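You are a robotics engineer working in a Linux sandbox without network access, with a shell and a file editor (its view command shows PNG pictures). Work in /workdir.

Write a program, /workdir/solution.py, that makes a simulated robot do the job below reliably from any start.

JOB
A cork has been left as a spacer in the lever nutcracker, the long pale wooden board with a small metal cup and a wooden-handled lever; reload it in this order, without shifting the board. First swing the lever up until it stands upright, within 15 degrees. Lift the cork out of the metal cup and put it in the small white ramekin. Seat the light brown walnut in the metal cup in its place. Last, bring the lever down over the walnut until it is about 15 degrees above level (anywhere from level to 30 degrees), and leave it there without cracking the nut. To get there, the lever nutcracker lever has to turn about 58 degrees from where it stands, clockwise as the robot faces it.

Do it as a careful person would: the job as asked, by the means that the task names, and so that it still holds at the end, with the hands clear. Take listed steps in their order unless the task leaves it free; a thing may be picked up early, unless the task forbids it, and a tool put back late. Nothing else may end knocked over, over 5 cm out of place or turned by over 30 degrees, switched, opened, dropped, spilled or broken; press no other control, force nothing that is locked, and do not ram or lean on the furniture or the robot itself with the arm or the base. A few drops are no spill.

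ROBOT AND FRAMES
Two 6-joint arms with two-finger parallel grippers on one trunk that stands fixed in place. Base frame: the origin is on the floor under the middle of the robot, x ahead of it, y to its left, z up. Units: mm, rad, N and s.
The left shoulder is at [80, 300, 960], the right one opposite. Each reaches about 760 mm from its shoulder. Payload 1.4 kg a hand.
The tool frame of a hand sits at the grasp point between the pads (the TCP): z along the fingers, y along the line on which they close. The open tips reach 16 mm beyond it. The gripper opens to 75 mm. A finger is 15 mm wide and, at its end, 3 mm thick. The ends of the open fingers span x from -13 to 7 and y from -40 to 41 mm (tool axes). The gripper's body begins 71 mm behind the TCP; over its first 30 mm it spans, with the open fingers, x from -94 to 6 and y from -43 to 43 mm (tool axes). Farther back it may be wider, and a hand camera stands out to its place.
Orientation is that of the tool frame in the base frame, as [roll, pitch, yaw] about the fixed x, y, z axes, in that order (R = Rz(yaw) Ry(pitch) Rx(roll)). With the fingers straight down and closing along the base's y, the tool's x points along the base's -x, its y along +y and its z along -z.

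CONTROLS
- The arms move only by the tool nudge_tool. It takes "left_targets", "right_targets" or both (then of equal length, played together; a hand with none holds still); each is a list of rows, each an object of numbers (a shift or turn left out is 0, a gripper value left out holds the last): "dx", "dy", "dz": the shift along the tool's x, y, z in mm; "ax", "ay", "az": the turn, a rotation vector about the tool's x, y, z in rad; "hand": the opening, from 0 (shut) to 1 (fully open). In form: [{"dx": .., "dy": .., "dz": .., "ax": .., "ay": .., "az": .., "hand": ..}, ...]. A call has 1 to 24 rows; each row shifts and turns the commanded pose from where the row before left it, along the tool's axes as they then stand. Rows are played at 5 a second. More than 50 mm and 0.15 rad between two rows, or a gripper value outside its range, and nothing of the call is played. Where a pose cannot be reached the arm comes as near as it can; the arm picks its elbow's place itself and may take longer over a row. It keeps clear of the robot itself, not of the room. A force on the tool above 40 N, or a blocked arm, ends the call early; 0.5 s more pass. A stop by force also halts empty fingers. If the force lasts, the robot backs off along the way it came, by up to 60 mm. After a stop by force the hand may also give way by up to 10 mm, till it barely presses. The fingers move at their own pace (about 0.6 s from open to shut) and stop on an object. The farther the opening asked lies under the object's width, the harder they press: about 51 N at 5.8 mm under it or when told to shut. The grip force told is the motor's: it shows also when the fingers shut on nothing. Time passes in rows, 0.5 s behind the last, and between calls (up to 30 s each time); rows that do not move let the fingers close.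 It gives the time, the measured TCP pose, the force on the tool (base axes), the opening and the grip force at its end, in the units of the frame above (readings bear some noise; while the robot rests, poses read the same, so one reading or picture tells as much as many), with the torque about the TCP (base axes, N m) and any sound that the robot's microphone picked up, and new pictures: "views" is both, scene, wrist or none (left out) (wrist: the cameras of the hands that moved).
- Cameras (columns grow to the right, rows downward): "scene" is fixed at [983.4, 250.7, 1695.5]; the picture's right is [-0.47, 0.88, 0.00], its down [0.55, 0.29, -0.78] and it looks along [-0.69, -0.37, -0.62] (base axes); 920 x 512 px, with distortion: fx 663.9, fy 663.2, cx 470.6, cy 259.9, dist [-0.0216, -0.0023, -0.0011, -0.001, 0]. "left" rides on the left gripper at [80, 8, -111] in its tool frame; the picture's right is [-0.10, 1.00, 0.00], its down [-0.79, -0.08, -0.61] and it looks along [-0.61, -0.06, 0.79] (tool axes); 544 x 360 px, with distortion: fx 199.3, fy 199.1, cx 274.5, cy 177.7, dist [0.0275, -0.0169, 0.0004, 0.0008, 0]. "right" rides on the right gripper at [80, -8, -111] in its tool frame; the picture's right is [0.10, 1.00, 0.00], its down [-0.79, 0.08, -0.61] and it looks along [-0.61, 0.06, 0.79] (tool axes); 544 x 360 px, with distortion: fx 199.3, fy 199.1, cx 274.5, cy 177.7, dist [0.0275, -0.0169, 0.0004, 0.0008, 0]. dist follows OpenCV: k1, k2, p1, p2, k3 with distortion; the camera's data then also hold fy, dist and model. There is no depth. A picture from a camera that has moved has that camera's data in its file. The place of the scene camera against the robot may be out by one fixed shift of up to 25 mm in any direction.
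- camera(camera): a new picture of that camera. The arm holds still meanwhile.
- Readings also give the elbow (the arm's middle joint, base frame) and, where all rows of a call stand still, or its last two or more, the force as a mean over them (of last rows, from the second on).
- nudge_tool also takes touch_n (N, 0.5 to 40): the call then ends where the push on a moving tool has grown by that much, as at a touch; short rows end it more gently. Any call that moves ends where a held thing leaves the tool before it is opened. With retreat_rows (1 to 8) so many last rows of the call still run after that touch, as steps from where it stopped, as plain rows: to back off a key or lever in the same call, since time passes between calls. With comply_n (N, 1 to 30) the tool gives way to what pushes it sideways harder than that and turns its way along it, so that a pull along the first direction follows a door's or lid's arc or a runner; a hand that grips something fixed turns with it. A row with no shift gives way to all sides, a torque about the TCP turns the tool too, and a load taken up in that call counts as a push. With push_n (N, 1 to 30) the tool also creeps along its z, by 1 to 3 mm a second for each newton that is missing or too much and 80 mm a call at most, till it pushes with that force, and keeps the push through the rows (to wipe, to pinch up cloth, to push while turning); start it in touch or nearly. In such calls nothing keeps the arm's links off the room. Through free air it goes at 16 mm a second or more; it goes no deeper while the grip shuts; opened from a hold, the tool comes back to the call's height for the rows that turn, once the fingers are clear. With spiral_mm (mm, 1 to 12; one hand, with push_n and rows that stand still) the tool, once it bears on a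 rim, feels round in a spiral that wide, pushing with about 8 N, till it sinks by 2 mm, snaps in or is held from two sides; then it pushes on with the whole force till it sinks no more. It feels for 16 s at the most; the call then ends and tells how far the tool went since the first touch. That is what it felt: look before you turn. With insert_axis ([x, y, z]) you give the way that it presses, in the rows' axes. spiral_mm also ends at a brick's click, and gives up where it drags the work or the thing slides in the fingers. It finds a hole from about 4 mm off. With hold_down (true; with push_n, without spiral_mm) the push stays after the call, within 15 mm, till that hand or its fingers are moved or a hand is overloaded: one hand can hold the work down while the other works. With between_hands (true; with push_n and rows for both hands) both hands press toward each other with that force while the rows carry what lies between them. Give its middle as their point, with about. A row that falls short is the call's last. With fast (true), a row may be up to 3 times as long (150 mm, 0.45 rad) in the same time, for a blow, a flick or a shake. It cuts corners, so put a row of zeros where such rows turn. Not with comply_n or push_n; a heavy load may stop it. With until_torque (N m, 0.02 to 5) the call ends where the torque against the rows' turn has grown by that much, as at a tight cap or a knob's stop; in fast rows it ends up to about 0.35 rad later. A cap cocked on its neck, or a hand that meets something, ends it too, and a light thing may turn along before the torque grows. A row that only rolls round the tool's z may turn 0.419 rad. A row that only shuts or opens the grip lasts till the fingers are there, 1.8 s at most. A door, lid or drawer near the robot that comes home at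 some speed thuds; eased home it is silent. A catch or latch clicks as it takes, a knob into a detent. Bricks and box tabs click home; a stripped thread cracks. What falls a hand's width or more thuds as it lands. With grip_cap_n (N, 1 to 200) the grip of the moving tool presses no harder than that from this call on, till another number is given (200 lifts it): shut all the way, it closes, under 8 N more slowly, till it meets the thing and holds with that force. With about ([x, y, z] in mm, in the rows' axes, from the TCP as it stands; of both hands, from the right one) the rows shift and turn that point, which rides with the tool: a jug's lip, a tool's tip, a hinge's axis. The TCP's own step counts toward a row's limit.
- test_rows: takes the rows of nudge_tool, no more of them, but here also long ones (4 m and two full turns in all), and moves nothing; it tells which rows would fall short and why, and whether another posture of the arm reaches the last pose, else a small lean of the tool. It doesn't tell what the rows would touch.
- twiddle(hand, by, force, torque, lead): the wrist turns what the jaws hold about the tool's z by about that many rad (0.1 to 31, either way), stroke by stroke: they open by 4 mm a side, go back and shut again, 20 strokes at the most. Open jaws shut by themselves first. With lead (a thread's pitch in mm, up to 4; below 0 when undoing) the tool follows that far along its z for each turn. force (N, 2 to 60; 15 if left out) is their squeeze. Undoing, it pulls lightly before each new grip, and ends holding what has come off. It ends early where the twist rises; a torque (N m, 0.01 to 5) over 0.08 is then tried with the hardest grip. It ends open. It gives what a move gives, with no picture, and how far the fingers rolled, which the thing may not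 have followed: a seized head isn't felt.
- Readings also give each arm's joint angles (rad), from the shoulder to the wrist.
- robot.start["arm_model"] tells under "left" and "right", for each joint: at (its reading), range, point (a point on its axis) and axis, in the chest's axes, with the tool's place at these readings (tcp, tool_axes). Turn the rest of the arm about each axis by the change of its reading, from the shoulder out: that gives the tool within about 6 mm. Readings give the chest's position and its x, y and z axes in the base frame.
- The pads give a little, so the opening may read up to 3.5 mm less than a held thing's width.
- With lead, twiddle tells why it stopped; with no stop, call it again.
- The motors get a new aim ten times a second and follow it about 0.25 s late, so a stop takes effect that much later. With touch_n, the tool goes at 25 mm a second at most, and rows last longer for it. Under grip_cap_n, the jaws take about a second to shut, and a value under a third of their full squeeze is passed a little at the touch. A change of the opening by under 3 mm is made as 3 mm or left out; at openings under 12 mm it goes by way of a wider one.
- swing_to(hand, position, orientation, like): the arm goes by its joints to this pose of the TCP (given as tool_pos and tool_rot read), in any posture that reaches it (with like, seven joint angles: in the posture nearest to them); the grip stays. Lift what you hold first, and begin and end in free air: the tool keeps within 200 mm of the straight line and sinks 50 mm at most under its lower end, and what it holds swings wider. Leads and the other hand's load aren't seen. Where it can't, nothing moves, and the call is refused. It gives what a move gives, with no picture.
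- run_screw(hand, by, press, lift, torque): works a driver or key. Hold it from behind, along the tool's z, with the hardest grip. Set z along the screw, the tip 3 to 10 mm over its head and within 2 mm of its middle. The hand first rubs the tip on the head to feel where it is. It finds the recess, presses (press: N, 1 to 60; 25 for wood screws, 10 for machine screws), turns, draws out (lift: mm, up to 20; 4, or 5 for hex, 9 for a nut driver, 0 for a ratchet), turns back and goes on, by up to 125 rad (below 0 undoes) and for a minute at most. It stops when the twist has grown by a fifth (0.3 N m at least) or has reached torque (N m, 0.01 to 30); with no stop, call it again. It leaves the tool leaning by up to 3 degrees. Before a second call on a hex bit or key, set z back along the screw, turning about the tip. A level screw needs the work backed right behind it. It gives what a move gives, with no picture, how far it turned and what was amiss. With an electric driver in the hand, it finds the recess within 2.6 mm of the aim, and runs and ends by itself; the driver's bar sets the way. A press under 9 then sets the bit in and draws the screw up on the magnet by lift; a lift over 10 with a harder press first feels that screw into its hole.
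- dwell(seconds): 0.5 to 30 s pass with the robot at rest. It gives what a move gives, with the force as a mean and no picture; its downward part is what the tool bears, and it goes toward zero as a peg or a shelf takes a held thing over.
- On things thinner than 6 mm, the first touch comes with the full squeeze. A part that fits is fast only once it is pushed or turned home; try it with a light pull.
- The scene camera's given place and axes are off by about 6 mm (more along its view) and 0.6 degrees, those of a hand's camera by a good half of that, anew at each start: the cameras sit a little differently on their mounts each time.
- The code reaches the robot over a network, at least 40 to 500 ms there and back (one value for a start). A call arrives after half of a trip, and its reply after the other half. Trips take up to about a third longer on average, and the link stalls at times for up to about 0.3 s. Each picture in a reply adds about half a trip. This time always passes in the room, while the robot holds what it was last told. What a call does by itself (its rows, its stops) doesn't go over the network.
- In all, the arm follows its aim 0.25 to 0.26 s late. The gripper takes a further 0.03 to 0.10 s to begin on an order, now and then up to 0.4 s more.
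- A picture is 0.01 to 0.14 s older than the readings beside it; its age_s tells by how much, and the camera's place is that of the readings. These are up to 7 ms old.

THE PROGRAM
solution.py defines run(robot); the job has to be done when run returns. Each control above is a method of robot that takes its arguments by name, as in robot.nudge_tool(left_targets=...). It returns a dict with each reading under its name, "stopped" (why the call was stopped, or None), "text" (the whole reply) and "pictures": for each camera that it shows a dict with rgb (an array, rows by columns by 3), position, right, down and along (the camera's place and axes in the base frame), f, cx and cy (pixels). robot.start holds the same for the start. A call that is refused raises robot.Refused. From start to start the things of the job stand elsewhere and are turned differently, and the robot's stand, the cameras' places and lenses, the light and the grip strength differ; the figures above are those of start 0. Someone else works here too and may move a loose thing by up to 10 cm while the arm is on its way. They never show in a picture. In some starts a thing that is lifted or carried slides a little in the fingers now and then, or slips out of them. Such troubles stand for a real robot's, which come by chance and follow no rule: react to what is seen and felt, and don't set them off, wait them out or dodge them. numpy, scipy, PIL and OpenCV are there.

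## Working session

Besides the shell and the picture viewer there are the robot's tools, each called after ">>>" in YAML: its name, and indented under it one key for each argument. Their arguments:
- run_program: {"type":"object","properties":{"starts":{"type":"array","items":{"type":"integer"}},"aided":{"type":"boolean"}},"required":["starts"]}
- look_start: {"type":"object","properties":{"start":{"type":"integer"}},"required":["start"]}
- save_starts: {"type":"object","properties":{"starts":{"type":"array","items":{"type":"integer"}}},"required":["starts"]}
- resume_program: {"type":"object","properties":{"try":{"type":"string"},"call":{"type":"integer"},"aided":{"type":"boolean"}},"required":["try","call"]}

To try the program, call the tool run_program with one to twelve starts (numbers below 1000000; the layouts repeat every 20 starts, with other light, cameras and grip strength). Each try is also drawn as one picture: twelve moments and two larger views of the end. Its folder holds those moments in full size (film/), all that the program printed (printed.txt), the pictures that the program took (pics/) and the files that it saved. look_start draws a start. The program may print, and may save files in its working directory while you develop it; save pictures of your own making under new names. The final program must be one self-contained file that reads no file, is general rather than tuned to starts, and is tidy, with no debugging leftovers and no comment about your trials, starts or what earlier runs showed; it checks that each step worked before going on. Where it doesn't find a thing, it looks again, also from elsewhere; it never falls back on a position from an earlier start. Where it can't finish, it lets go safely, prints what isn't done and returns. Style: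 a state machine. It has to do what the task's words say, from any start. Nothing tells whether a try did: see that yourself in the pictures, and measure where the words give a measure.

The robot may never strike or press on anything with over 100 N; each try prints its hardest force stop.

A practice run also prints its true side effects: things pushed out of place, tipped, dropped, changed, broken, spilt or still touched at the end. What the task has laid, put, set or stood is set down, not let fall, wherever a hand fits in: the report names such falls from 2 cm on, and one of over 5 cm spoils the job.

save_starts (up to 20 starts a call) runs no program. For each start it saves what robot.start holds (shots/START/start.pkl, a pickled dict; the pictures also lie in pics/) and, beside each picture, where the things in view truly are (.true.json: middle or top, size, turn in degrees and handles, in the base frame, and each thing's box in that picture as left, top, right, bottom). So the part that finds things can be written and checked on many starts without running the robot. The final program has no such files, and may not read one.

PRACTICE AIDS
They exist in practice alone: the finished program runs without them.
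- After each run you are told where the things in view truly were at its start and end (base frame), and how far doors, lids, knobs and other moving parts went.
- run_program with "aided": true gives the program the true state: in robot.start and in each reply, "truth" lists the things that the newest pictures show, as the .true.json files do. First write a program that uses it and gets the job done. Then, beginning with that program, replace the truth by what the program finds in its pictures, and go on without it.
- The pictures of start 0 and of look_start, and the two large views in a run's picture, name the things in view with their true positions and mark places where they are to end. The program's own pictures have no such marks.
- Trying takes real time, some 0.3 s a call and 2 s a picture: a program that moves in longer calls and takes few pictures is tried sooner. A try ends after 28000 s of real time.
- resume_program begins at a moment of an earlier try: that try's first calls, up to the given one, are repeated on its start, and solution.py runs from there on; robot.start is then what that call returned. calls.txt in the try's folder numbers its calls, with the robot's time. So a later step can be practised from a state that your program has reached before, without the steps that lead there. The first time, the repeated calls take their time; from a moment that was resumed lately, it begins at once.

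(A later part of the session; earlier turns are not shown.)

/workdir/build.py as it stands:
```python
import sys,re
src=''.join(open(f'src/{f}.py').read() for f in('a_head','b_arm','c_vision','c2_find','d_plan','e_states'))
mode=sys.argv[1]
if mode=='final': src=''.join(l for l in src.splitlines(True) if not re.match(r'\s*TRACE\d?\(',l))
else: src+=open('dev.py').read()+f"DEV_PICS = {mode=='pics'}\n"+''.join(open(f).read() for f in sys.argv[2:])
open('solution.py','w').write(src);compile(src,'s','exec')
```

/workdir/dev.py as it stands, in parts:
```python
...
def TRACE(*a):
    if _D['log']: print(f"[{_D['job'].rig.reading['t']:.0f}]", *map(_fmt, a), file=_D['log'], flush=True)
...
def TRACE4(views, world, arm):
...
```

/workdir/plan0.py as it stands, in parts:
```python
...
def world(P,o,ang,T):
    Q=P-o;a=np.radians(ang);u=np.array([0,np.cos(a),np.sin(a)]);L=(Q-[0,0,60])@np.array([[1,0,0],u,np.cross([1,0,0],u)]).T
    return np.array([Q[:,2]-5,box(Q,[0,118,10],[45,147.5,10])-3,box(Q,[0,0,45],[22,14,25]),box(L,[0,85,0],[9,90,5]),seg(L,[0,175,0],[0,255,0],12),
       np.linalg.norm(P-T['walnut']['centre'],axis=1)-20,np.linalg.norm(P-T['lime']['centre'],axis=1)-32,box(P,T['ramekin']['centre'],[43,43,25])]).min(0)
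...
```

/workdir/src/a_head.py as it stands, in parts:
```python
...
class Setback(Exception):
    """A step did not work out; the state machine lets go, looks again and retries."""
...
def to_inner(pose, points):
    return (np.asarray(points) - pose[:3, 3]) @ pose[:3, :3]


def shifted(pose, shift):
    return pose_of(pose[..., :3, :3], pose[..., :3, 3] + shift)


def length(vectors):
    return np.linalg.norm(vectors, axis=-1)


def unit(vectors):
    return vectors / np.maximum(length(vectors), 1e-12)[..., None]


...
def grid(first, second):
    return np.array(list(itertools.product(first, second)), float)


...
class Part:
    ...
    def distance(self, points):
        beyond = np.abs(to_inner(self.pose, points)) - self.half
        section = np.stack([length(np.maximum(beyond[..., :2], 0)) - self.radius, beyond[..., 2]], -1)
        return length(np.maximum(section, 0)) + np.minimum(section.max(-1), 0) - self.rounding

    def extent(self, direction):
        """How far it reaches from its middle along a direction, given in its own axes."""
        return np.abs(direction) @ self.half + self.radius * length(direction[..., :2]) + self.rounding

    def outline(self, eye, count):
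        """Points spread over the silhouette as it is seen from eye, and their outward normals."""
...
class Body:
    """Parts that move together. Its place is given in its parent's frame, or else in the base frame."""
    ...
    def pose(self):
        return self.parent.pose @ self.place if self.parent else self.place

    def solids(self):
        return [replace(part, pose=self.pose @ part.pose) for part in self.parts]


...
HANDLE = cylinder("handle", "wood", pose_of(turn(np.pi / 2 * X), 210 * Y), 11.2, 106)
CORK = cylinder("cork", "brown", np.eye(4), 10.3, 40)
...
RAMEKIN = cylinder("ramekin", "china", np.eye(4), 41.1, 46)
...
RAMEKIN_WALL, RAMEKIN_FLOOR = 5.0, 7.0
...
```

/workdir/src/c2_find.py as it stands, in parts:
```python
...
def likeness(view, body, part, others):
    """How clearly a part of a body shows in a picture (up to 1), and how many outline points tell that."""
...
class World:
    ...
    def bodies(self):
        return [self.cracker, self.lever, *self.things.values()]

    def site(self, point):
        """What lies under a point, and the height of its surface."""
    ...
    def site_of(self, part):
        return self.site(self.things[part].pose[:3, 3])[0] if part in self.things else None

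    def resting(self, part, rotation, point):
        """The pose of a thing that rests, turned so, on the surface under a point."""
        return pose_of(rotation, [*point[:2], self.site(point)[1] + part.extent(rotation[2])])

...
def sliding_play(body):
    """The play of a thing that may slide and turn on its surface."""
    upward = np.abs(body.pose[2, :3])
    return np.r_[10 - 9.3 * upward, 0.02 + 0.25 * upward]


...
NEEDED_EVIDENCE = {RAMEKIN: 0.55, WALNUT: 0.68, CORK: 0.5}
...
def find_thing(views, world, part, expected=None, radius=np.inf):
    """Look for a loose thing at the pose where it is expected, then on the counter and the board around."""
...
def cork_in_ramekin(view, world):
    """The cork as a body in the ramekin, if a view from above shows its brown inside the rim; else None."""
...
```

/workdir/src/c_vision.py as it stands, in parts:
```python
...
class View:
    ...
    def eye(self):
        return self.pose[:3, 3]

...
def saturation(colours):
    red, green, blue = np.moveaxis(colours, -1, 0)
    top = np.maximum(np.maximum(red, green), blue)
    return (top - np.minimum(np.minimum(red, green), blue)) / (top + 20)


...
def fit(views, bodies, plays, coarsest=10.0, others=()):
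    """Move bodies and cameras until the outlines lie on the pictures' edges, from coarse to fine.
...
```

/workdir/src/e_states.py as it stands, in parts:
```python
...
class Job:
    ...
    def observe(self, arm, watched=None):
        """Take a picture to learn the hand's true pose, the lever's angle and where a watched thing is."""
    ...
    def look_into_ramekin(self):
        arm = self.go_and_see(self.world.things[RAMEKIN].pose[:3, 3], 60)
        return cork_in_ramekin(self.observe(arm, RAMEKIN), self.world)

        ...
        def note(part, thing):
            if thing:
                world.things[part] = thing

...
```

View /workdir/v/z.png

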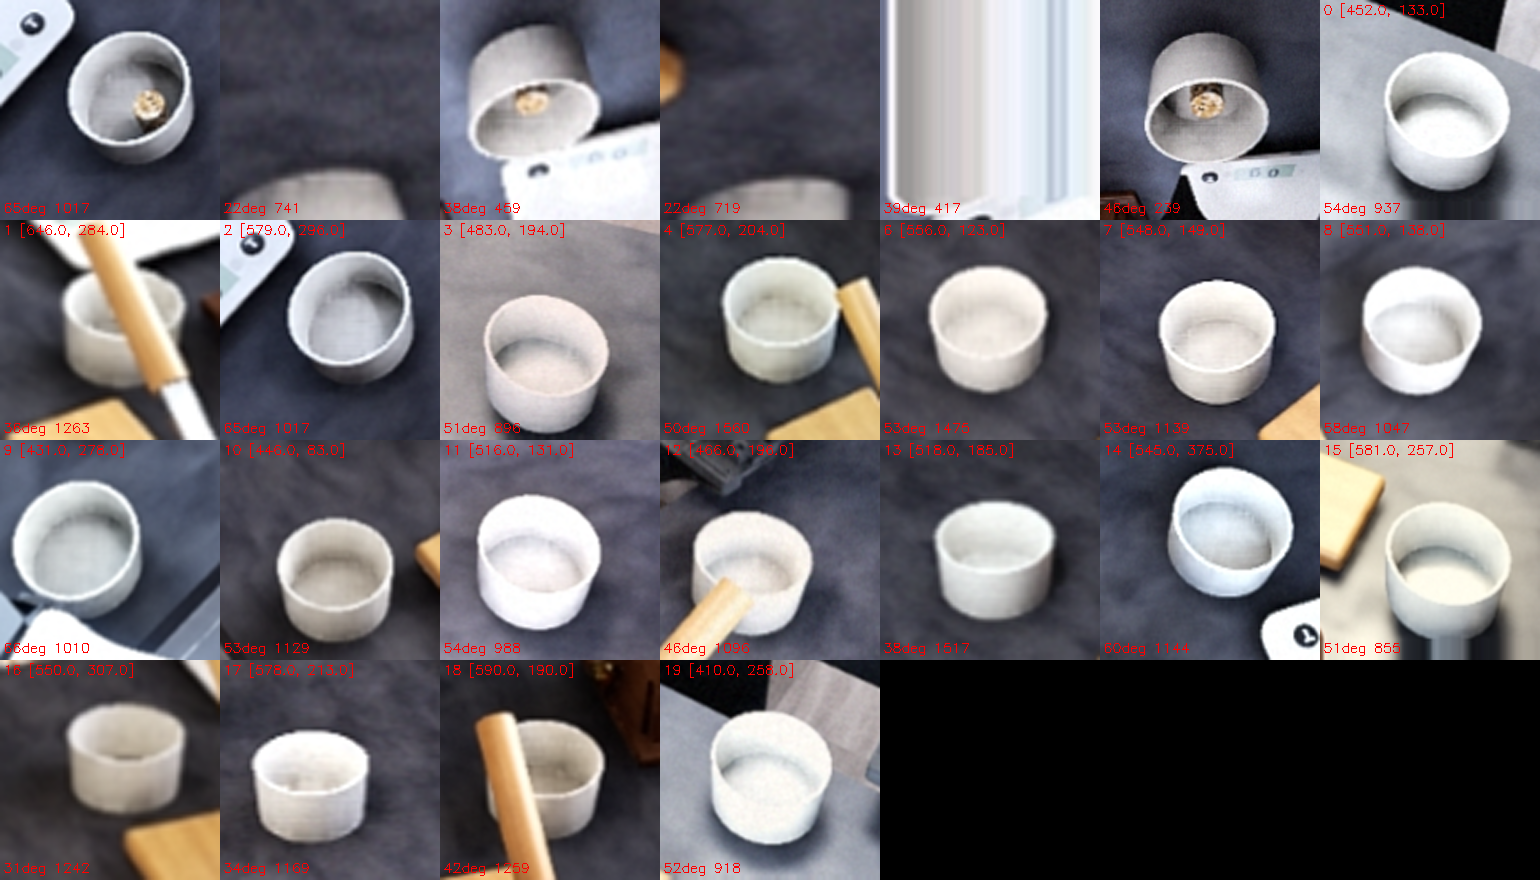

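```bash
cd /workdir && ./lg 2 | grep 'lever aim' | cut -c1-130; ./lg 2 | grep '\.\.' | grep -v 'lever aim' | grep -v '^\[[0-9]*\] *\.\. \[' | head -60 | cut -c1-100
```

```text
[78]     .. lever aim 28.57 f 4.50 read 29.58 true -29.70 [560.0, -146.0, 970.0] 180.00 [1.3, 2.4, -3.9]
[79]     .. lever aim 28.57 f 6.00 read 29.72 true -29.80 [560.0, -146.0, 970.0] 180.00 [0.2, 2.6, -4.3]
[81]     .. lever aim 28.57 f 7.50 read 30.60 true -30.30 [560.0, -146.0, 970.0] 180.00 [-1.9, -0.6, -4.1]
[82]     .. lever aim 28.57 f 9.00 read 32.14 true -31.60 [560.0, -146.0, 970.0] 180.00 [-0.3, 3.6, -6.7]
[85]     .. lever aim 43.60 f 9.00 read 47.91 true -47.20 [560.0, -146.0, 970.0] 180.00 [1.2, 6.8, -5.6]
[88]     .. lever aim 59.37 f 7.49 read 63.07 true -62.30 [560.0, -146.0, 970.0] 180.00 [2.6, 5.5, -3.1]
[90]     .. lever aim 74.53 f 6.20 read 77.89 true -77.10 [560.0, -146.0, 970.0] 180.00 [3.2, 4.0, -1.0]
[93]     .. lever aim 88.13 f 5.03 read 91.84 true -90.90 [560.0, -146.0, 970.0] 180.00 [6.9, 5.2, -0.9]
[95]     .. lever aim 93.71 f 3.74 read 95.86 true -94.90 [560.0, -146.0, 970.0] 180.00 [7.4, 4.0, 2.8]
[96]     .. lever aim 95.86 f 0.00 read 95.27 true -95.00 [560.0, -146.0, 970.0] 180.00 [6.1, 3.3, 0.8]
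[327]     .. lever aim 94.37 f 4.50 read 92.90 true -94.80 [559.0, -147.0, 970.0] 180.00 [0.5, -3.3, 5.2]
[329]     .. lever aim 94.37 f 6.00 read 92.62 true -94.80 [559.0, -147.0, 970.0] 180.00 [2.7, -4.1, 6.1]
[330]     .. lever aim 94.37 f 7.50 read 92.21 true -94.70 [559.0, -147.0, 970.0] 180.00 [0.2, -5.5, 7.9]
[332]     .. lever aim 94.37 f 9.00 read 91.80 true -94.40 [559.0, -147.0, 970.0] 180.00 [0.6, -6.8, 8.3]
[334]     .. lever aim 94.37 f 10.50 read 91.22 true -94.10 [559.0, -147.0, 970.0] 180.00 [1.3, -7.9, 10.8]
[335]     .. lever aim 94.37 f 12.00 read 90.39 true -93.60 [559.0, -147.0, 970.0] 180.00 [1.8, -8.9, 11.9]
[339]     .. lever aim 78.93 f 12.00 read 71.21 true -75.10 [559.0, -147.0, 970.0] 180.00 [3.7, -3.1, 14.9]
[342]     .. lever aim 59.75 f 9.31 read 52.77 true -56.30 [559.0, -147.0, 970.0] 180.00 [1.8, -1.4, 9.3]
[346]     .. lever aim 41.32 f 6.87 read 35.81 true -38.70 [559.0, -147.0, 970.0] 180.00 [-1.7, -2.4, 5.2]
[348]     .. lever aim 24.35 f 4.95 read 21.43 true -24.00 [559.0, -147.0, 970.0] 180.00 [-2.7, -3.8, 3.8]
[350]     .. lever aim 17.60 f 3.93 read 15.24 true -17.60 [559.0, -147.0, 970.0] 180.00 [-5.8, -4.8, 3.8]
[352]     .. lever aim 15.24 f 0.00 read 15.87 true -17.60 [559.0, -147.0, 970.0] 180.00 [-4.5, -3.8, 1.6]
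[35]     .. ramekin counter [581.6 290.8 934.7] 0.79
[35]     .. ramekin counter [539.6 375.  935.2] 0.23
[35]     .. ramekin counter [581.5 290.8 934.8] 0.79
[35]     .. ramekin counter [581.5 290.8 934.7] 0.79
[35]     .. ramekin counter [581.6 290.8 934.7] 0.79
[35]     .. ramekin counter [581.7 291.  934.7] 0.79
[35]     .. ramekin counter [581.5 290.8 934.7] 0.79
[35]     .. ramekin counter [581.6 290.9 934.8] 0.78
[35]     .. ramekin counter [707.  302.9 936. ] 0.37
[35]     .. ramekin counter [660.1 -84.5 935.1] 0.16
[35]     .. ramekin counter [ 651.1 -153.3  934.9] 0.03
[35]     .. ramekin counter [636.9  -8.5 935. ] 0.16
[35]     .. ramekin counter [581.5 290.7 934.8] 0.79
[35]     .. ramekin counter [581.6 290.9 934.8] 0.78
[35]     .. ramekin counter [ 673.1 -274.   935.5] 0.21
[35]     .. walnut counter [ 491.4 -269.8  927. ] 0.97
[35]     .. brown 1.00
[35]     .. walnut counter [ 675.  -326.9  926.8] 0.63
[35]     .. walnut cup [ 559.1 -113.5  949.7] 0.65
[115]     .. cork cup [ 560.  -117.4  958.1] 0.56
[115]     .. brown 0.97
[120]     .. cork board [ 562.3 -124.3  958.1] 0.61
[120]     .. brown 0.97
[124]     .. cork cup [ 564.1 -120.5  958.1] 0.76
[124]     .. brown 0.96
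[132]     .. cork board [ 565.7 -123.7  955.3] 0.46
[132]     .. brown 0.93
[163]     .. ramekin ramekin [569.  295.8 942.2] 0.41
[163]     .. ramekin counter [690.1 312.3 936. ] 0.46
[163]     .. ramekin counter [695.  396.4 936.1] 0.29
[170]     .. ramekin ramekin [570.2 298.9 942.6] 0.44
[173]     .. ramekin ramekin [572.1 296.  942.7] 0.69
[176]     .. ramekin ramekin [572.8 296.3 943.1] 0.58
[197]     .. ramekin counter [544.3 377.5 935.9] 0.19
[197]     .. ramekin counter [528.8 367.1 935.7] 0.18
[197]     .. ramekin ramekin [608.3 306.2 942.9] 0.05
[208]     .. ramekin counter [576.  290.9 933. ] 0.80
[208]     .. ramekin counter [ 643.6 -157.5  933. ] 0.18
[208]     .. ramekin counter [ 642.6 -158.2  933. ] 0.22
[208]     .. ramekin counter [576.  290.8 933. ] 0.80
[208]     .. ramekin counter [576.1 291.1 932.9] 0.79
[208]     .. ramekin counter [644.6 -73.8 933.6] 0.23
[208]     .. ramekin counter [576.  290.9 933. ] 0.80
[208]     .. ramekin counter [576.1 291.  933. ] 0.79
[208]     .. ramekin counter [ 355.8 -518.3  933.1] 0.27
[208]     .. ramekin counter [ 645.2 -182.5  933.7] 0.16
[208]     .. ramekin counter [ 637.  -159.4  933.1] 0.23
[208]     .. ramekin counter [ 642.8 -158.1  933. ] 0.21
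[208]     .. ramekin counter [576.  290.8 933. ] 0.80
[208]     .. ramekin counter [576.1 291.1 932.9] 0.79
[208]     .. ramekin counter [642.9 -73.3 933.5] 0.21
[208]     .. walnut counter [ 491.8 -272.   924.9] 0.97
[208]     .. brown 0.97
[208]     .. walnut counter [557.2 471.3 925.3] 0.13
[208]     .. walnut counter [505.2 436.2 925.3] 0.11
[221]     .. ramekin ramekin [569.7 294.7 940.5] 0.69
[221]     .. ramekin ramekin [569.7 294.7 940.5] 0.69
[221]     .. ramekin ramekin [544.9 303.  940.7] 0.23
[228]     .. walnut counter [ 490. -273.  926.] 0.89
[228]     .. brown 1.00
```

```bash
cd /workdir && cat > ed.py <<'E'
def sub(f,a,b,n=1):
    p='src/'+f+'.py' if '.' not in f else f
    s=open(p).read();assert s.count(a)>=1 and (n==0 or s.count(a)==n),(f,a,s.count(a));open(p,'w').write(s.replace(a,b))
E
cp -r src src_v2 && python - <<'E'
from ed import sub
sub('a_head','RAMEKIN_WALL, RAMEKIN_FLOOR = 5.0, 7.0','RAMEKIN_WALL, RAMEKIN_FLOOR = 5.0, 4.0')
sub('c2_find','''    def site(self, point):
        """What lies under a point, and the height of its surface."""
        if length''','''    def site(self, point, part=None):
        """What lies under a point, or under a thing that is there, and the height of its surface."""
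        if part is RAMEKIN:
            return "counter", self.counter
        if length''')
sub('c2_find','self.site(point)[1] + part.extent','self.site(point, part)[1] + part.extent')
sub('c2_find','(1 if world.site(body.pose[:3, 3])[0] == "counter"','(1 if world.site(body.pose[:3, 3], part)[0] == "counter"')
sub('c2_find','if best_score > 0.85:','if best_score > NEEDED_EVIDENCE[part] + 0.18:')
sub('c2_find','''def cork_in_ramekin(view, world):
    """The cork as a body in the ramekin, if a view from above shows its brown inside the rim; else None."""
    ramekin = world.things[RAMEKIN].pose[:3, 3]
    disc = grid(range(-32, 33, 2), range(-32, 33, 2)) @ [X, Y]
    mouth = ramekin + RAMEKIN.extent(Z) * Z + disc[length(disc) < 33]
    TRACE("mouth", unit(view.eye - ramekin)[2], length(view.eye - ramekin), brownness(view.colours(mouth), 0.28))
    if brownness(view.colours(mouth), 0.28) > 0.03:
        return Body([CORK], world.resting(CORK, np.eye(3), ramekin))
    return None
''','''def cork_in_ramekin(views, world):
    """The cork as a body in the ramekin, if a picture shows its brown inside the rim; else None."""
    ramekin = world.things[RAMEKIN].pose[:3, 3]
    disc = grid(range(-34, 35, 2), range(-34, 35, 2)) @ [X, Y]
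    mouth = ramekin + RAMEKIN.extent(Z) * Z + disc[length(disc) < 34]
    for view in views:
        rays = mouth + np.arange(0, 400, 10)[:, None, None] * unit(view.eye - mouth)
        in_sight = HANDLE.distance(to_inner(world.lever.pose, rays)).min(0) > 12
        share = np.mean(in_sight & is_brown(view.colours(mouth), 0.26))
        TRACE("mouth", unit(view.eye - ramekin)[2], length(view.eye - ramekin), share * 100)
        if share > 0.015:
            return Body([CORK], world.resting(CORK, np.eye(3), ramekin))
    return None
''')
sub('c2_find','''def brownness(colours, least_saturation):
    """The share of the visible colours that are brown."""
    colours = colours[np.isfinite(colours[..., 0])]
    red, green, blue = colours.T
    hue = (green - blue) / np.maximum(red - blue, 1)
    return ((saturation(colours) > least_saturation) & (hue > 0.3) & (hue < 0.8)).sum() / max(len(colours), 1)


def inner_colours(view, body):
    solid = body.solids()[0]
    middle = solid.pose[:3, 3]
    return view.colours(middle + np.multiply.outer([0.25, 0.5, 0.75], solid.outline(view.eye, 24)[0] - middle))
''','''def is_brown(colours, least_saturation):
    red, green, blue = np.moveaxis(colours, -1, 0)
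    hue = (green - blue) / np.maximum(red - blue, 1)
    return (saturation(colours) > least_saturation) & (hue > 0.3) & (hue < 0.8)


def brownness(view, body, least_saturation):
    """The share of what is to be seen of a body that is brown."""
    solid = body.solids()[0]
    middle = solid.pose[:3, 3]
    colours = view.colours(middle + np.multiply.outer([0.25, 0.5, 0.75], solid.outline(view.eye, 24)[0] - middle))
    return is_brown(colours, least_saturation).sum() / max(np.isfinite(colours[..., 0]).sum(), 1)
''')
sub('c2_find','brownness(inner_colours(view, body), least_saturation)','brownness(view, body, least_saturation)',2)

sub('e_states','''        self.cork_untouched = True
''','''        self.cork_left_in = "cup"
''')
sub('e_states','''        self.cork_untouched &= part is not CORK
''','''        if part is CORK:
            self.cork_left_in = None
''')
sub('e_states','''        if world.site_of(part) == "ramekin":
            if not''','''        if world.site_of(part) == "ramekin":
            self.cork_left_in = "ramekin"
            if not''')
sub('e_states','cork_in_ramekin(self.observe(arm, RAMEKIN), self.world)','cork_in_ramekin([self.observe(arm, RAMEKIN)], self.world)')
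sub('e_states','if self.cork_untouched:','if self.cork_left_in == "cup":')
sub('e_states','''            note(CORK, self.look_into_ramekin())''','''            note(CORK, (self.cork_left_in == "ramekin" and cork_in_ramekin(views, world)) or self.look_into_ramekin())''')
sub('e_states','''        if watched:
            thing = find_thing([view], world, watched, world.things[watched].pose, 150)
            if not thing:
                TRACE4([view], world, arm)
                raise Setback(f"the {watched.name} is not where it was")
            world.things[watched] = thing
            fit([view], bodies + [thing], {**plays, thing: sliding_play(thing)}, 2.5, world.bodies())
''','''        if watched:
            expected = world.things[watched].pose
            thing = find_thing([view], world, watched, expected, 150)
            if not thing:
                TRACE4([view], world, arm)
                raise Setback(f"the {watched.name} is not where it was")
            world.things[watched] = thing
            fit([view], bodies + [thing], {**plays, thing: sliding_play(thing)}, 2.5, world.bodies())
            shift, sight = (thing.pose - expected)[:3, 3], unit((expected[:3, 3] - view.eye) * [1, 1, 0])
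            if watched is CORK and length(shift) < 22:
                # Its mottled outline tells the bearing well, but not the distance.
                thing.place = shifted(thing.place, -0.9 * (shift @ sight) * sight)
        if likeness(view, world.lever, HANDLE, world.bodies())[1] < 20:
            world.lever.place = places[world.lever]
''')
sub('d_plan','unit(Z - 0.33 * Y)','unit(Z - 0.48 * Y)')
sub('e_states','force + 20 * way','force + 27 * way')
E
python build.py pics
```

```text
(no output)
```

>>> run_program:
  starts: [17,7,0,13]
  aided: true

```text
start 17: the program ran to its end; ended at 658 s after 328 calls; force stops 0; side effects: none; picture: runs/011_start17/film.png
truly, at the start (base frame, mm): lever nutcracker lever middle [660.0, -62.0, 1046.0], turned to -30.0 degrees (shut -95.0, open 6.0); bottle cork middle [660.0, -156.0, 955.0], turned 90.0 degrees; ramekin middle [578.0, 213.0, 933.0], turned -138.0 degrees; walnut middle [570.0, -296.0, 924.0], turned -124.0 degrees; nutcracker cup top [660.0, -156.0, 935.0], turned 180.0 degrees; lime middle [620.0, -448.0, 933.0], turned 90.0 degrees; top baking drawer middle [687.0, 450.0, 781.0], slid to 0.0 (shut 0.0, open 430.0); lever nutcracker middle [660.0, -76.0, 945.0], turned 180.0 degrees; bench cloth middle [598.0, 622.0, 911.0], its own corners [[707.0, 529.0, 911.0], [692.0, 726.0, 911.0], [494.0, 712.0, 911.0], [509.0, 515.0, 911.0]], 100% lying open; kitchen scale tare button middle [784.0, 395.0, 929.0], slid to -0.0 (shut 0.0, open 2.0); third baking drawer middle [686.0, 450.0, 636.0], slid to 0.0 (shut 0.0, open 430.0); medium mixing bowl middle [652.0, -327.0, 557.0], turned -94.0 degrees; juice glass middle [790.0, -458.0, 953.0], turned 90.0 degrees; bowl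 cupboard right door middle [490.0, -499.0, 511.0], turned to 0.0 degrees (shut 0.0, open 95.0); bowl cupboard left door middle [490.0, -101.0, 511.0], turned to 0.0 degrees (shut 0.0, open 95.0)
truly, at the end (base frame, mm): lever nutcracker lever middle [660.0, -49.0, 1016.0], turned to -17.9 degrees (shut -95.0, open 6.0); bottle cork middle [589.0, 211.0, 934.0], turned -178.0 degrees; ramekin middle [578.0, 213.0, 933.0], turned -138.0 degrees; walnut middle [661.0, -157.0, 949.0], turned -71.0 degrees; nutcracker cup top [660.0, -156.0, 935.0], turned -180.0 degrees; lever nutcracker middle [660.0, -76.0, 945.0], turned -180.0 degrees; lime middle [620.0, -448.0, 933.0], turned 90.0 degrees
truly, parts that move: lever nutcracker lever turns from -95 (shut) to 6 (open) degrees: -30 at the start, -94.3 to -17.9 on the way, -17.9 at the end; top baking drawer slides from 0 (shut) to 430 (open) mm: 0 at the start, 0 to 0 on the way, 0 at the end; kitchen scale tare button slides from 0 (shut) to 2 (open) mm: -0 at the start, -0 to -0 on the way, -0 at the end; third baking drawer slides from 0 (shut) to 430 (open) mm: 0 at the start, 0 to 0 on the way, 0 at the end; bowl cupboard right door turns from 0 (shut) to 95 (open) degrees: 0 at the start, 0 to 0 on the way, 0 at the end; bowl cupboard left door turns from 0 (shut) to 95 (open) degrees: 0 at the start, 0 to 0 on the way, 0 at the end; hand coffee mill crank turns from 0 (shut) to 360 (open) degrees: -0 at the start, -0 to -0 on the way, -0 at the end; lever orange press lever turns from -80 (shut) to 16 (open) degrees: -80 at the start, -80 to -80 on the way, -80 at the end
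RAISE_LEVER: the nutcracker is not where it was
PUT: the ramekin is not where it was
LOWER_LEVER: the nutcracker is not where it was

start 7: the program ran to its end; ended at 393 s after 203 calls; force stops 0; side effects: none; picture: runs/011_start7/film.png
truly, at the start (base frame, mm): lever nutcracker lever middle [560.0, -62.0, 1046.0], turned to -30.0 degrees (shut -95.0, open 6.0); bottle cork middle [560.0, -156.0, 955.0], turned 90.0 degrees; ramekin middle [548.0, 149.0, 933.0], turned 61.0 degrees; walnut middle [422.0, -182.0, 924.0], turned 63.0 degrees; nutcracker cup top [560.0, -156.0, 935.0], turned -180.0 degrees; lime middle [520.0, -448.0, 933.0], turned 90.0 degrees; top baking drawer middle [587.0, 450.0, 781.0], slid to 0.0 (shut 0.0, open 430.0); lever nutcracker middle [560.0, -76.0, 945.0], turned -180.0 degrees; bench cloth middle [498.0, 622.0, 911.0], its own corners [[607.0, 529.0, 911.0], [592.0, 726.0, 911.0], [394.0, 712.0, 911.0], [409.0, 515.0, 911.0]], 100% lying open; kitchen scale tare button middle [684.0, 395.0, 929.0], slid to -0.0 (shut 0.0, open 2.0); third baking drawer middle [586.0, 450.0, 636.0], slid to 0.0 (shut 0.0, open 430.0); medium mixing bowl middle [552.0, -327.0, 557.0], turned -94.0 degrees; juice glass middle [690.0, -458.0, 953.0], turned 90.0 degrees; bowl cupboard left door middle [390.0, -101.0, 511.0], turned to 0.0 degrees (shut 0.0, open 95.0); bowl cupboard right door middle [390.0, -499.0, 511.0], turned to 0.0 degrees (shut 0.0, open 95.0)
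truly, at the end (base frame, mm): lever nutcracker lever middle [561.0, -48.0, 1012.0], turned to -16.1 degrees (shut -95.0, open 6.0); bottle cork middle [553.0, 147.0, 934.0], turned 119.0 degrees; ramekin middle [548.0, 149.0, 933.0], turned 61.0 degrees; walnut middle [563.0, -157.0, 949.0], turned 144.0 degrees; nutcracker cup top [561.0, -156.0, 935.0], turned -180.0 degrees; lever nutcracker middle [561.0, -76.0, 945.0], turned -180.0 degrees; lime middle [520.0, -448.0, 933.0], turned 90.0 degrees; kitchen scale tare button middle [684.0, 395.0, 929.0], slid to -0.0 (shut 0.0, open 2.0); hand coffee mill crank middle [801.0, 160.0, 1108.0], turned to -0.0 degrees (shut 0.0, open 360.0)
truly, parts that move: lever nutcracker lever turns from -95 (shut) to 6 (open) degrees: -30 at the start, -94.8 to -16.1 on the way, -16.1 at the end; top baking drawer slides from 0 (shut) to 430 (open) mm: 0 at the start, 0 to 0 on the way, 0 at the end; kitchen scale tare button slides from 0 (shut) to 2 (open) mm: -0 at the start, -0 to -0 on the way, -0 at the end; third baking drawer slides from 0 (shut) to 430 (open) mm: 0 at the start, 0 to 0 on the way, 0 at the end; bowl cupboard left door turns from 0 (shut) to 95 (open) degrees: 0 at the start, 0 to 0 on the way, 0 at the end; bowl cupboard right door turns from 0 (shut) to 95 (open) degrees: 0 at the start, 0 to 0 on the way, 0 at the end; hand coffee mill crank turns from 0 (shut) to 360 (open) degrees: -0 at the start, -0 to -0 on the way, -0 at the end; lever orange press lever turns from -80 (shut) to 16 (open) degrees: -80 at the start, -80 to -80 on the way, -80 at the end
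PUT: the ramekin is not where it was

start 0: the program ran to its end; ended at 363 s after 203 calls; force stops 0; side effects: none; picture: runs/011_start0/film.png
truly, at the start (base frame, mm): lever nutcracker lever middle [560.0, -109.0, 1046.0], turned to -29.8 degrees (shut -95.0, open 6.0); bottle cork middle [560.0, -203.0, 955.0], turned 90.0 degrees; ramekin middle [452.0, 133.0, 933.0], turned -108.0 degrees; walnut middle [439.0, -168.0, 924.0], turned -165.0 degrees; nutcracker cup top [560.0, -203.0, 935.0], turned -180.0 degrees; lime middle [520.0, -495.0, 933.0], turned 90.0 degrees; lever nutcracker middle [560.0, -123.0, 945.0], turned -180.0 degrees; top baking drawer middle [587.0, 400.0, 781.0], slid to 0.0 (shut 0.0, open 430.0); bench cloth middle [498.0, 572.0, 911.0], its own corners [[607.0, 479.0, 911.0], [592.0, 676.0, 911.0], [394.0, 662.0, 911.0], [409.0, 465.0, 911.0]], 100% lying open; kitchen scale tare button middle [684.0, 345.0, 929.0], slid to -0.0 (shut 0.0, open 2.0); third baking drawer middle [586.0, 400.0, 636.0], slid to 0.0 (shut 0.0, open 430.0); bowl cupboard left door middle [390.0, -151.0, 511.0], turned to 0.0 degrees (shut 0.0, open 95.0); juice glass middle [690.0, -505.0, 953.0], turned 90.0 degrees
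truly, at the end (base frame, mm): lever nutcracker lever middle [560.0, -95.0, 1015.0], turned to -17.4 degrees (shut -95.0, open 6.0); bottle cork middle [456.0, 136.0, 934.0], turned 170.0 degrees; ramekin middle [452.0, 133.0, 933.0], turned -108.0 degrees; walnut middle [564.0, -205.0, 950.0], turned -94.0 degrees; nutcracker cup top [560.0, -203.0, 935.0], turned -180.0 degrees; lever nutcracker middle [560.0, -123.0, 945.0], turned -180.0 degrees; lime middle [520.0, -495.0, 933.0], turned 90.0 degrees; kitchen scale tare button middle [684.0, 345.0, 929.0], slid to -0.0 (shut 0.0, open 2.0)
truly, parts that move: lever nutcracker lever turns from -95 (shut) to 6 (open) degrees: -29.8 at the start, -94.8 to -17.4 on the way, -17.4 at the end; top baking drawer slides from 0 (shut) to 430 (open) mm: 0 at the start, 0 to 0 on the way, 0 at the end; kitchen scale tare button slides from 0 (shut) to 2 (open) mm: -0 at the start, -0 to -0 on the way, -0 at the end; third baking drawer slides from 0 (shut) to 430 (open) mm: 0 at the start, 0 to 0 on the way, 0 at the end; bowl cupboard left door turns from 0 (shut) to 95 (open) degrees: 0 at the start, 0 to 0 on the way, 0 at the end; hand coffee mill crank turns from 0 (shut) to 360 (open) degrees: -0 at the start, -0 to -0 on the way, -0 at the end; lever orange press lever turns from -80 (shut) to 16 (open) degrees: -80 at the start, -80 to -80 on the way, -80 at the end
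PUT: the ramekin is not where it was

start 13: the program ran to its end; ended at 414 s after 203 calls; force stops 0; side effects: none; picture: runs/011_start13/film.png
truly, at the start (base frame, mm): lever nutcracker lever middle [560.0, -78.0, 1046.0], turned to -30.0 degrees (shut -95.0, open 6.0); bottle cork middle [560.0, -172.0, 955.0], turned 90.0 degrees; ramekin middle [518.0, 185.0, 933.0], turned -98.0 degrees; walnut middle [424.0, -307.0, 924.0], turned 68.0 degrees; nutcracker cup top [560.0, -172.0, 935.0], turned -180.0 degrees; lime middle [520.0, -464.0, 933.0], turned 90.0 degrees; lever nutcracker middle [560.0, -92.0, 945.0], turned -180.0 degrees; top baking drawer middle [587.0, 450.0, 781.0], slid to 0.0 (shut 0.0, open 430.0); bench cloth middle [498.0, 622.0, 911.0], its own corners [[607.0, 529.0, 911.0], [592.0, 726.0, 911.0], [394.0, 712.0, 911.0], [409.0, 515.0, 911.0]], 100% lying open; kitchen scale tare button middle [684.0, 395.0, 929.0], slid to -0.0 (shut 0.0, open 2.0); third baking drawer middle [586.0, 450.0, 636.0], slid to 0.0 (shut 0.0, open 430.0); medium mixing bowl middle [552.0, -327.0, 557.0], turned -94.0 degrees; juice glass middle [690.0, -474.0, 953.0], turned 90.0 degrees; bowl cupboard left door middle [390.0, -101.0, 511.0], turned to 0.0 degrees (shut 0.0, open 95.0); bowl cupboard right door middle [390.0, -499.0, 511.0], turned to 0.0 degrees (shut 0.0, open 95.0)
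truly, at the end (base frame, mm): lever nutcracker lever middle [560.0, -65.0, 1018.0], turned to -18.3 degrees (shut -95.0, open 6.0); bottle cork middle [518.0, 185.0, 934.0], turned 117.0 degrees; ramekin middle [518.0, 185.0, 933.0], turned -98.0 degrees; walnut middle [562.0, -174.0, 949.0], turned 152.0 degrees; nutcracker cup top [561.0, -172.0, 935.0], turned -180.0 degrees; lever nutcracker middle [561.0, -92.0, 945.0], turned -180.0 degrees; lime middle [520.0, -464.0, 933.0], turned 90.0 degrees; hand coffee mill crank middle [801.0, 160.0, 1108.0], turned to -0.0 degrees (shut 0.0, open 360.0)
truly, parts that move: lever nutcracker lever turns from -95 (shut) to 6 (open) degrees: -30 at the start, -94.4 to -18.3 on the way, -18.3 at the end; top baking drawer slides from 0 (shut) to 430 (open) mm: 0 at the start, 0 to 0 on the way, 0 at the end; kitchen scale tare button slides from 0 (shut) to 2 (open) mm: -0 at the start, -0 to -0 on the way, -0 at the end; third baking drawer slides from 0 (shut) to 430 (open) mm: 0 at the start, 0 to 0 on the way, 0 at the end; bowl cupboard left door turns from 0 (shut) to 95 (open) degrees: 0 at the start, 0 to 0 on the way, 0 at the end; bowl cupboard right door turns from 0 (shut) to 95 (open) degrees: 0 at the start, 0 to 0 on the way, 0 at the end; hand coffee mill crank turns from 0 (shut) to 360 (open) degrees: -0 at the start, -0 to -0 on the way, -0 at the end; lever orange press lever turns from -80 (shut) to 16 (open) degrees: -80 at the start, -80 to -80 on the way, -80 at the end
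PUT: the ramekin is not where it was
```

```bash
cd /workdir; ./lg 17 | grep -v ' \.\. ' | sed 's/ERR pivot \[[^]]*\]//' | cut -c1-170 | head -120
```

```text
[0] ===== PREPARE
[27] mount [-4.1  2.   1.3]
[27] mount [ 0.2 -0.2  2.7]
[27] ===== SURVEY
[42] match ramekin [577.1 210.1 935.3] 0.95
[42] match walnut [ 565.9 -296.   926.9] 0.97
[42]   o05  lever -0.62 cork [-4.9 -1.1  2.5] ramekin [-1.5 -2.8  2.5] walnut [-3.8  1.3  2.7] yaw 0.25 clutter [ 626.4 -460.   932.7]r38 [-0.4  1.2 -1.8  1.6 -0.5  0.9] 
[42] ===== RAISE_LEVER
[42] hold [39.5 28.3 30.2] [-0.2  1.   0.9  0.3 -0.6 -0.7]
[58] board left 0.71 94 [-1.4  7.8  2.8] [-0.8  0.  -0.9] lever 29.43
[58]   o06  lever -0.57 cork [-4.9 -1.1  2.5] ramekin [-1.5 -2.8  2.5] walnut [-3.8  1.3  2.7]
[76] held left [ -2.1   2.3 -10. ] pinch [644.1  40.2 931.4] w 0.00 [0.9, -0.6, 20.3] cork=[660.0, -156.0, 955.0]/0 walnut=[570.0, -296.0, 924.0]/22
[84] board right 0.94 38 [  9.4 -10.4   6.1] [-1.7  0.2 -2.2] lever 29.73
[84]   o08  lever -0.07 cork [-4.9 -1.1  2.5] ramekin [-1.5 -2.8  2.5] walnut [-3.8  1.3  2.7]
[130] board left 0.58 99 [-0.4 -1.5 -0.4] [ 0.1 -0.1  0.5] lever 93.64
[130] board left 0.58 99 [-0.4 -1.5 -0.4] [ 0.1 -0.1  0.5] lever 93.63
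[130] board left 0.58 99 [-0.4 -1.5 -0.4] [ 0.1 -0.1  0.5] lever 93.64
[130]   o09  lever 0.24 cork [-4.9 -1.1  2.5] ramekin [-1.5 -2.8  2.5] walnut [-3.8  1.3  2.7]
[130] SETBACK the nutcracker is not where it was
[130] ===== RECOVER
[130] ===== SURVEY
[145] match ramekin [573.6 209.9 933.5] 0.95
[145] match walnut [ 563.2 -297.3  924.9] 0.97
[145]   o14  lever -0.52 cork [-5.2 -1.7  0.3] ramekin [-4.8 -3.7  0.6] walnut [-5.6 -0.4  0.8] yaw 0.45 clutter [ 623.8 -460.2  930.1]r37 [ 0.1  1.3 -2.   2.1 -1.1  1. ]
[145] ===== PICK
[145] pick cork [-inf  2.5] [ 8.1 -inf] [-inf  -4.]
[161] board right 0.91 61 [-2.7 -1.1  5.8] [-0.1 -0.6 -0.9] lever 92.74
[161] match cork [ 651.  -154.   954.9] 0.67
[161]   o15  lever -0.52 cork [-5.8  0.2 -0.2] ramekin [-4.8 -3.7  0.6] walnut [-5.6 -0.4  0.8]
[176] board right 0.94 61 [ 2.2  0.3 -2.7] [-1.3  0.1 -0.1] lever 91.92
[176] match cork [ 651.  -153.8  955.1] 0.61
[176]   o16  lever -0.52 cork [-6.5  0.7  0.1] ramekin [-4.8 -3.7  0.6] walnut [-5.6 -0.4  0.8]
[196] at right [0.3 0.7 4.7] pinch [ 653.8 -154.6  973.8] w 31.40 [-5.7, -2.2, -0.4] cork=[660.0, -156.0, 955.0]/0 walnut=[570.0, -296.0, 924.0]/22
[199] gripped right [1.9 0.8 4.1] pinch [ 655.5 -154.5  973.2] w 20.70 [5.6, 3.3, 3.1] cork=[663.0, -153.0, 955.0]/1 walnut=[570.0, -296.0, 924.0]/22
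[204] ===== PUT
[204] put -inf -4.48
[204] spot [549.4 -10.  925.1] -3.53 -3.53
[204] spot [549.4 -30.  925.1] -3.50 -3.50
[204] spot [549.4  30.  925.1] -3.52 -3.52
[204] spot [549.4 -90.  925.1] -3.50 -3.50
[204] spot [ 549.4 -110.   925.1] -3.54 -3.54
[204] spot [ 549.4 -130.   925.1] -3.53 -3.53
[204] spot [ 549.4 -150.   925.1] -3.49 -3.49
[204] spot [ 569.4 -150.   925.1] -3.49 -3.49
[204] spot [569.4  90.  925.1] -3.51 -3.51
[204] spot [ 569.4 -170.   925.1] -3.51 -11.64
[204] spot [569.4 110.  925.1] -3.53 -3.53
[204] spot [ 549.4 -210.   925.1] -3.57 -inf
[210] board right 0.96 85 [-4.7 -0.8 -4.8] [ 0.4 -0.2 -0.3] lever 91.54
[210]   o19  lever -0.62 ramekin [-4.8 -3.7  0.6] walnut [-5.6 -0.4  0.8] load [-9.3 -0.6 -1.1]
[221] board right 0.94 86 [ 3.  -2.5 -1.1] [-0.3 -0.9 -0.2] lever 92.29
[221]   o20  lever -0.62 ramekin [-4.8 -3.7  0.6] walnut [-5.6 -0.4  0.8] load [-6.5 -2.4 -3.2]
[221] correction [0.  0.  6.6] [16.   0.2 15.1] [0.2 0.1 1. ]
[238] down right [-1.6 -1.  -2. ] pinch [ 567.8 -151.   948.7] w 20.70 [1.9, 1.2, 1.4] cork=[571.0, -150.0, 934.0]/10 walnut=[570.0, -296.0, 924.0]/22
[241] released right [-1.6 -0.8 -2.5] pinch [ 567.9 -150.8  948.2] w 38.50 [-0.4, 0.5, 0.5] cork=[568.0, -151.0, 930.0]/0 walnut=[570.0, -296.0, 924.0]/22
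[256] board right 0.95 98 [ 0.1  0.8 -0.3] [-0.2  0.5  0. ] lever 92.55
[256] match cork [ 559.5 -153.7  930. ] 0.69
[256]   o23  lever -0.62 ramekin [-4.8 -3.7  0.6] walnut [-5.6 -0.4  0.8] cork [-4.7 -0.6 -0.1]
[256] ===== PICK
[256] pick cork [ 1.6 16. ] [ 7.7 -inf] [1.5 3.9]
[261] board right 0.97 88 [ 1.9 -2.1  1.1] [0.5 0.  0.2] lever 92.88
[261] match cork [ 562.5 -151.8  930.2] 0.88
[261]   o24  lever -0.62 ramekin [-4.8 -3.7  0.6] walnut [-5.6 -0.4  0.8] cork [-4.7 -0.9  0.3]
[268] board right 0.95 79 [ 0.2  0.1 -0.4] [-0.2  0.  -0.2] lever 92.88
[268] match cork [ 562.1 -152.8  930.2] 0.86
[268]   o25  lever -0.62 ramekin [-4.8 -3.7  0.6] walnut [-5.6 -0.4  0.8] cork [-4.6 -1.6  0.3]
[281] at right [-0.4 -0.5 -1.3] pinch [ 563.  -153.2  943.2] w 41.40 [5.4, 1.2, 1.1] cork=[568.0, -151.0, 930.0]/0 walnut=[570.0, -296.0, 924.0]/22
[285] gripped right [-0.4 -1.  -0.6] pinch [ 563.  -153.6  943.9] w 20.70 [4.1, 1.3, 0.4] cork=[568.0, -152.0, 930.0]/0 walnut=[570.0, -296.0, 924.0]/22
[289] ===== PUT
[289] put -inf 0.73
[289] spot [549.4 -10.  925.1] 7.07 7.07
[293] board right 0.94 86 [ 2.  -4.1 -0.2] [ 0.6  0.1 -0.2] lever 92.39
[293]   o28  lever -0.62 ramekin [-4.8 -3.7  0.6] walnut [-5.6 -0.4  0.8] load [-6.8 -1.4 -0.5]
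[305] board right 0.94 69 [-2.   2.9  1.7] [ 0.5  0.5 -0. ] lever 92.13
[305]   o29  lever -0.62 ramekin [-4.8 -3.7  0.6] walnut [-5.6 -0.4  0.8] load [-8.5 -0.1  1.2]
[305] correction [-0.  -0.   1.6] [ 5.6 -0.  20.2] [-0. -0.  1.]
[322] down right [0.5 0.9 0.7] pinch [550.   -9.1 946.5] w 20.70 [1.8, 1.4, 2.3] cork=[558.0, -7.0, 931.0]/4 walnut=[570.0, -296.0, 924.0]/22
[325] released right [ 0.2  0.6 -3.7] pinch [549.6  -9.5 942. ] w 38.90 [2.8, 2.6, 1.6] cork=[560.0, -6.0, 930.0]/0 walnut=[570.0, -296.0, 924.0]/22
[338] board right 0.70 92 [ 1.4  0.1 -3.5] [-0.4 -0.4 -0.2] lever 91.59
[338] match cork [552.5  -8.6 930.2] 0.87
[338]   o32  lever -0.62 ramekin [-4.8 -3.7  0.6] walnut [-5.6 -0.4  0.8] cork [-8.4 -3.3  0.2]
[338] ===== PICK
[338] pick cork [15.6 15.6] [ 7.7 -inf] [10.2  3.8]
[349] board left 0.63 92 [ 0.   2.2 -0.5] [ 0.2  0.8 -0.3] lever 92.88
[349] match cork [555.5  -8.8 930.2] 0.75
[349]   o33  lever -0.62 ramekin [-4.8 -3.7  0.6] walnut [-5.6 -0.4  0.8] cork [-6.5 -1.1  0.2]
[360] board left 0.66 89 [-0.3  0.1 -0.8] [ 0.1 -0.1  0.1] lever 92.88
[360] match cork [555.2  -7.4 930.3] 0.73
[360]   o34  lever -0.62 ramekin [-4.8 -3.7  0.6] walnut [-5.6 -0.4  0.8] cork [-5.1  0.7  0.5]
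[375] at left [ 1.  -1.1  4.1] pinch [555.9  -6.4 948.6] w 41.40 [1.9, -1.8, 2.1] cork=[560.0, -6.0, 930.0]/0 walnut=[570.0, -296.0, 924.0]/22
[379] gripped left [ 0.8 -0.7  1.5] pinch [555.7  -6.  946. ] w 21.10 [2.1, -1.6, 2.3] cork=[559.0, -9.0, 930.0]/1 walnut=[570.0, -296.0, 924.0]/22
[383] ===== PUT
[383] put 6.83 -inf
[388] board left 0.86 111 [-3.9 -0.8 -1.1] [0.1 0.2 0.2] lever 93.73
[388] match ramekin [572.8 210.9 933.6] 0.72
[388]   o37  lever 0.47 ramekin [-5.8 -2.   0.6] walnut [-5.6 -0.4  0.8] load [-8.5 -0.8  0.9]
[396] board left 0.84 111 [-0.6  0.1  0.6] [-0.1 -0.2 -0. ] lever 94.26
[396] match ramekin [571.5 211.  933.7] 0.74
[396]   o38  lever 0.87 ramekin [-6.6 -2.   0.7] walnut [-5.6 -0.4  0.8] load [-8.9 -1.5  0. ]
[396] correction [-0.  -0.   5.6] [ 9.  -0.4 21.7] [-0.2  0.   1. ]
[411] down left [-0.3 -0.3 -1.7] pinch [578.3 209.5 952.2] w 20.70 [1.5, -0.2, 3.1] cork=[588.0, 211.0, 934.0]/0 walnut=[570.0, -296.0, 924.0]/22
[414] released left [ 0.9 -0.7 -1.8] pinch [579.5 209.1 952. ] w 28.90 [3.1, -1.6, 3.4] cork=[589.0, 211.0, 934.0]/0 walnut=[570.0, -296.0, 924.0]/22
[426] board left 0.82 112 [-1.4 -0.9 -0.9] [ 0.  -0.   0.1] lever 93.43
[426] match ramekin None 0.00
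[426] match ramekin None 0.00
[426]   o41  lever -0.07 ramekin [-6.6 -2.   0.7] walnut [-5.6 -0.4  0.8] cork [-10.4  -1.9   0.1]
[426] SETBACK the ramekin is not where it was
[426] ===== RECOVER
[426] ===== SURVEY
[438] match ramekin [569.8 209.1 933.3] 0.96
[438] match walnut [ 561.5 -296.2  924.6] 0.97
[438]   o46  lever -0.39 ramekin [-6.8 -4.3  0.5] walnut [-7.3  0.3  0.4] yaw 0.35 clutter [ 620.8 -456.8  929.8]r36 [ 0.2  1.2 -1.8  2.2 -1.2  1.1] [-0.5  1.6 -1.1  3.1 
[438] mouth 0.61 465.95 13.27
[438] ===== PICK
[438] pick walnut [-inf 15.2] [-inf -0.1] [-inf  2.5]
[454] board right 1.00 25 [ 1.2 -2.   1.2] [0.4 0.1 0.1] lever 92.42
[454] match walnut [ 562.1 -296.4  925.3] 0.90
[454]   o47  lever -0.39 ramekin [-6.8 -4.3  0.5] walnut [-7.2 -0.8  1.3] cork [-17.8  -2.3  -0.2]
[463] board right 1.00 19 [-0.6  1.7  0.4] [-0.3 -0.5  0.1] lever 92.83
[463] match walnut [ 562.1 -297.2  925.2] 0.90
```

```bash
cd /workdir && for s in 7 0 13; do echo == $s; ./lg $s | grep -B12 SETBACK | cut -c1-170; done
```

```text
== 7
[178] match ramekin [544.3 145.8 934.6] 0.65
[178]   o15 ERR pivot [-2.8 -3.4  0.3] lever 1.70 ramekin [-3.7 -3.3  1.6] walnut [-3.2 -5.4  1.5] load [-2.6 -3.3  0. ]
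[178] correction [-0.   0.   4.9] [15.   0.  16.7] [ 0.2 -0.   1. ]
[194] down left [ 1.6  0.2 -1.5] pinch [555.  144.3 953.3] w 20.50 [1.5, -0.8, 2.5] cork=[555.0, 147.0, 935.0]/5 walnut=[422.0, -182.0, 924.0]/22
[196] released left [ 1.4  0.8 -3.1] pinch [554.8 144.9 951.7] w 28.50 [-2.5, -0.3, -0.1] cork=[553.0, 147.0, 934.0]/0 walnut=[422.0, -182.0, 924.0]/22
[208] board left 1.00 112 [ 0.7 -3.1  1. ] [-0.  -0.4  0.3] lever 97.37
[208] match ramekin None 0.00
[208]     .. ramekin counter [682.2 130.1 933.2] 0.24
[208]     .. ramekin counter [674.8 216.2 933.4] 0.25
[208]     .. ramekin counter [679.1 116.1 933.4] 0.30
[208] match ramekin None 0.00
[208]   o18 ERR pivot [-2.8 -3.4  0.3] lever 2.77 ramekin [-3.7 -3.3  1.6] walnut [-3.2 -5.4  1.5] cork [-1.2 -2.   0.3]
[208] SETBACK the ramekin is not where it was
== 0
[166] match ramekin [450.7 130.3 936.1] 0.80
[166]   o15 ERR pivot [ 2.1 -1.   3. ] lever 0.90 ramekin [-1.5 -2.4  3.1] walnut [ 3.2 -1.   3. ] load [-2.8 -2.9  1.6]
[166] correction [-0.  -0.   2.3] [11.9 -0.  14.3] [0. 0. 1.]
[179] down right [ 0.5  0.7 -1. ] pinch [456.5 137.8 951.7] w 20.80 [0.9, 0.0, 2.6] cork=[457.0, 137.0, 935.0]/3 walnut=[439.0, -168.0, 924.0]/22
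[182] released right [ 0.3  0.4 -3. ] pinch [456.4 137.6 949.7] w 28.90 [-3.9, -4.4, -0.8] cork=[456.0, 136.0, 934.0]/0 walnut=[439.0, -168.0, 924.0]/22
[200] board left 0.97 84 [ 2.  -1.5  0.7] [-0.   0.3  0.4] lever 96.01
[200] match ramekin None 0.00
[200]     .. ramekin counter [398.2  67.1 936. ] 0.20
[200]     .. ramekin counter [444.6  29.5 936.1] 0.18
[200]     .. ramekin ramekin [417.9 144.7 936. ] 0.08
[200] match ramekin None 0.00
[200]   o18 ERR pivot [ 2.1 -1.   3. ] lever 1.41 ramekin [-1.5 -2.4  3.1] walnut [ 3.2 -1.   3. ] cork [-2.3 -1.5  3. ]
[200] SETBACK the ramekin is not where it was
== 13
[181] match ramekin [511.3 184.2 935.2] 0.88
[181]   o15 ERR pivot [-2.1 -1.4  1.7] lever 0.43 ramekin [-7.  -0.7  2.3] walnut [-1.3 -2.4  2.8] load [-6.1 -0.8  0.8]
[181] correction [-0.  -0.   0.4] [10.3 -0.  13.7] [ 0.3 -0.   1. ]
[196] down left [ 1.4 -0.5  3.9] pinch [521.5 182.2 955.2] w 20.70 [2.8, -1.1, 0.7] cork=[525.0, 184.0, 940.0]/11 walnut=[424.0, -307.0, 924.0]/22
[199] released left [ 1.9 -0.6  3.1] pinch [522.  182.1 954.4] w 28.80 [3.4, -0.6, 0.8] cork=[518.0, 185.0, 934.0]/0 walnut=[424.0, -307.0, 924.0]/22
[209] board left 1.00 111 [ 0.1  0.4 -2.3] [ 0.8 -0.4  0. ] lever 94.57
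[209] match ramekin None 0.00
[209]     .. ramekin counter [609.1 244.9 934.6] 0.19
[209]     .. ramekin counter [636.3 142.7 934.6] 0.12
[209]     .. ramekin counter [470.8 116.9 934.6] 0.07
[209] match ramekin None 0.00
[209]   o18 ERR pivot [-2.1 -1.4  1.7] lever 0.57 ramekin [-7.  -0.7  2.3] walnut [-1.3 -2.4  2.8] cork [ 0.9 -2.4  1.7]
[209] SETBACK the ramekin is not where it was
```

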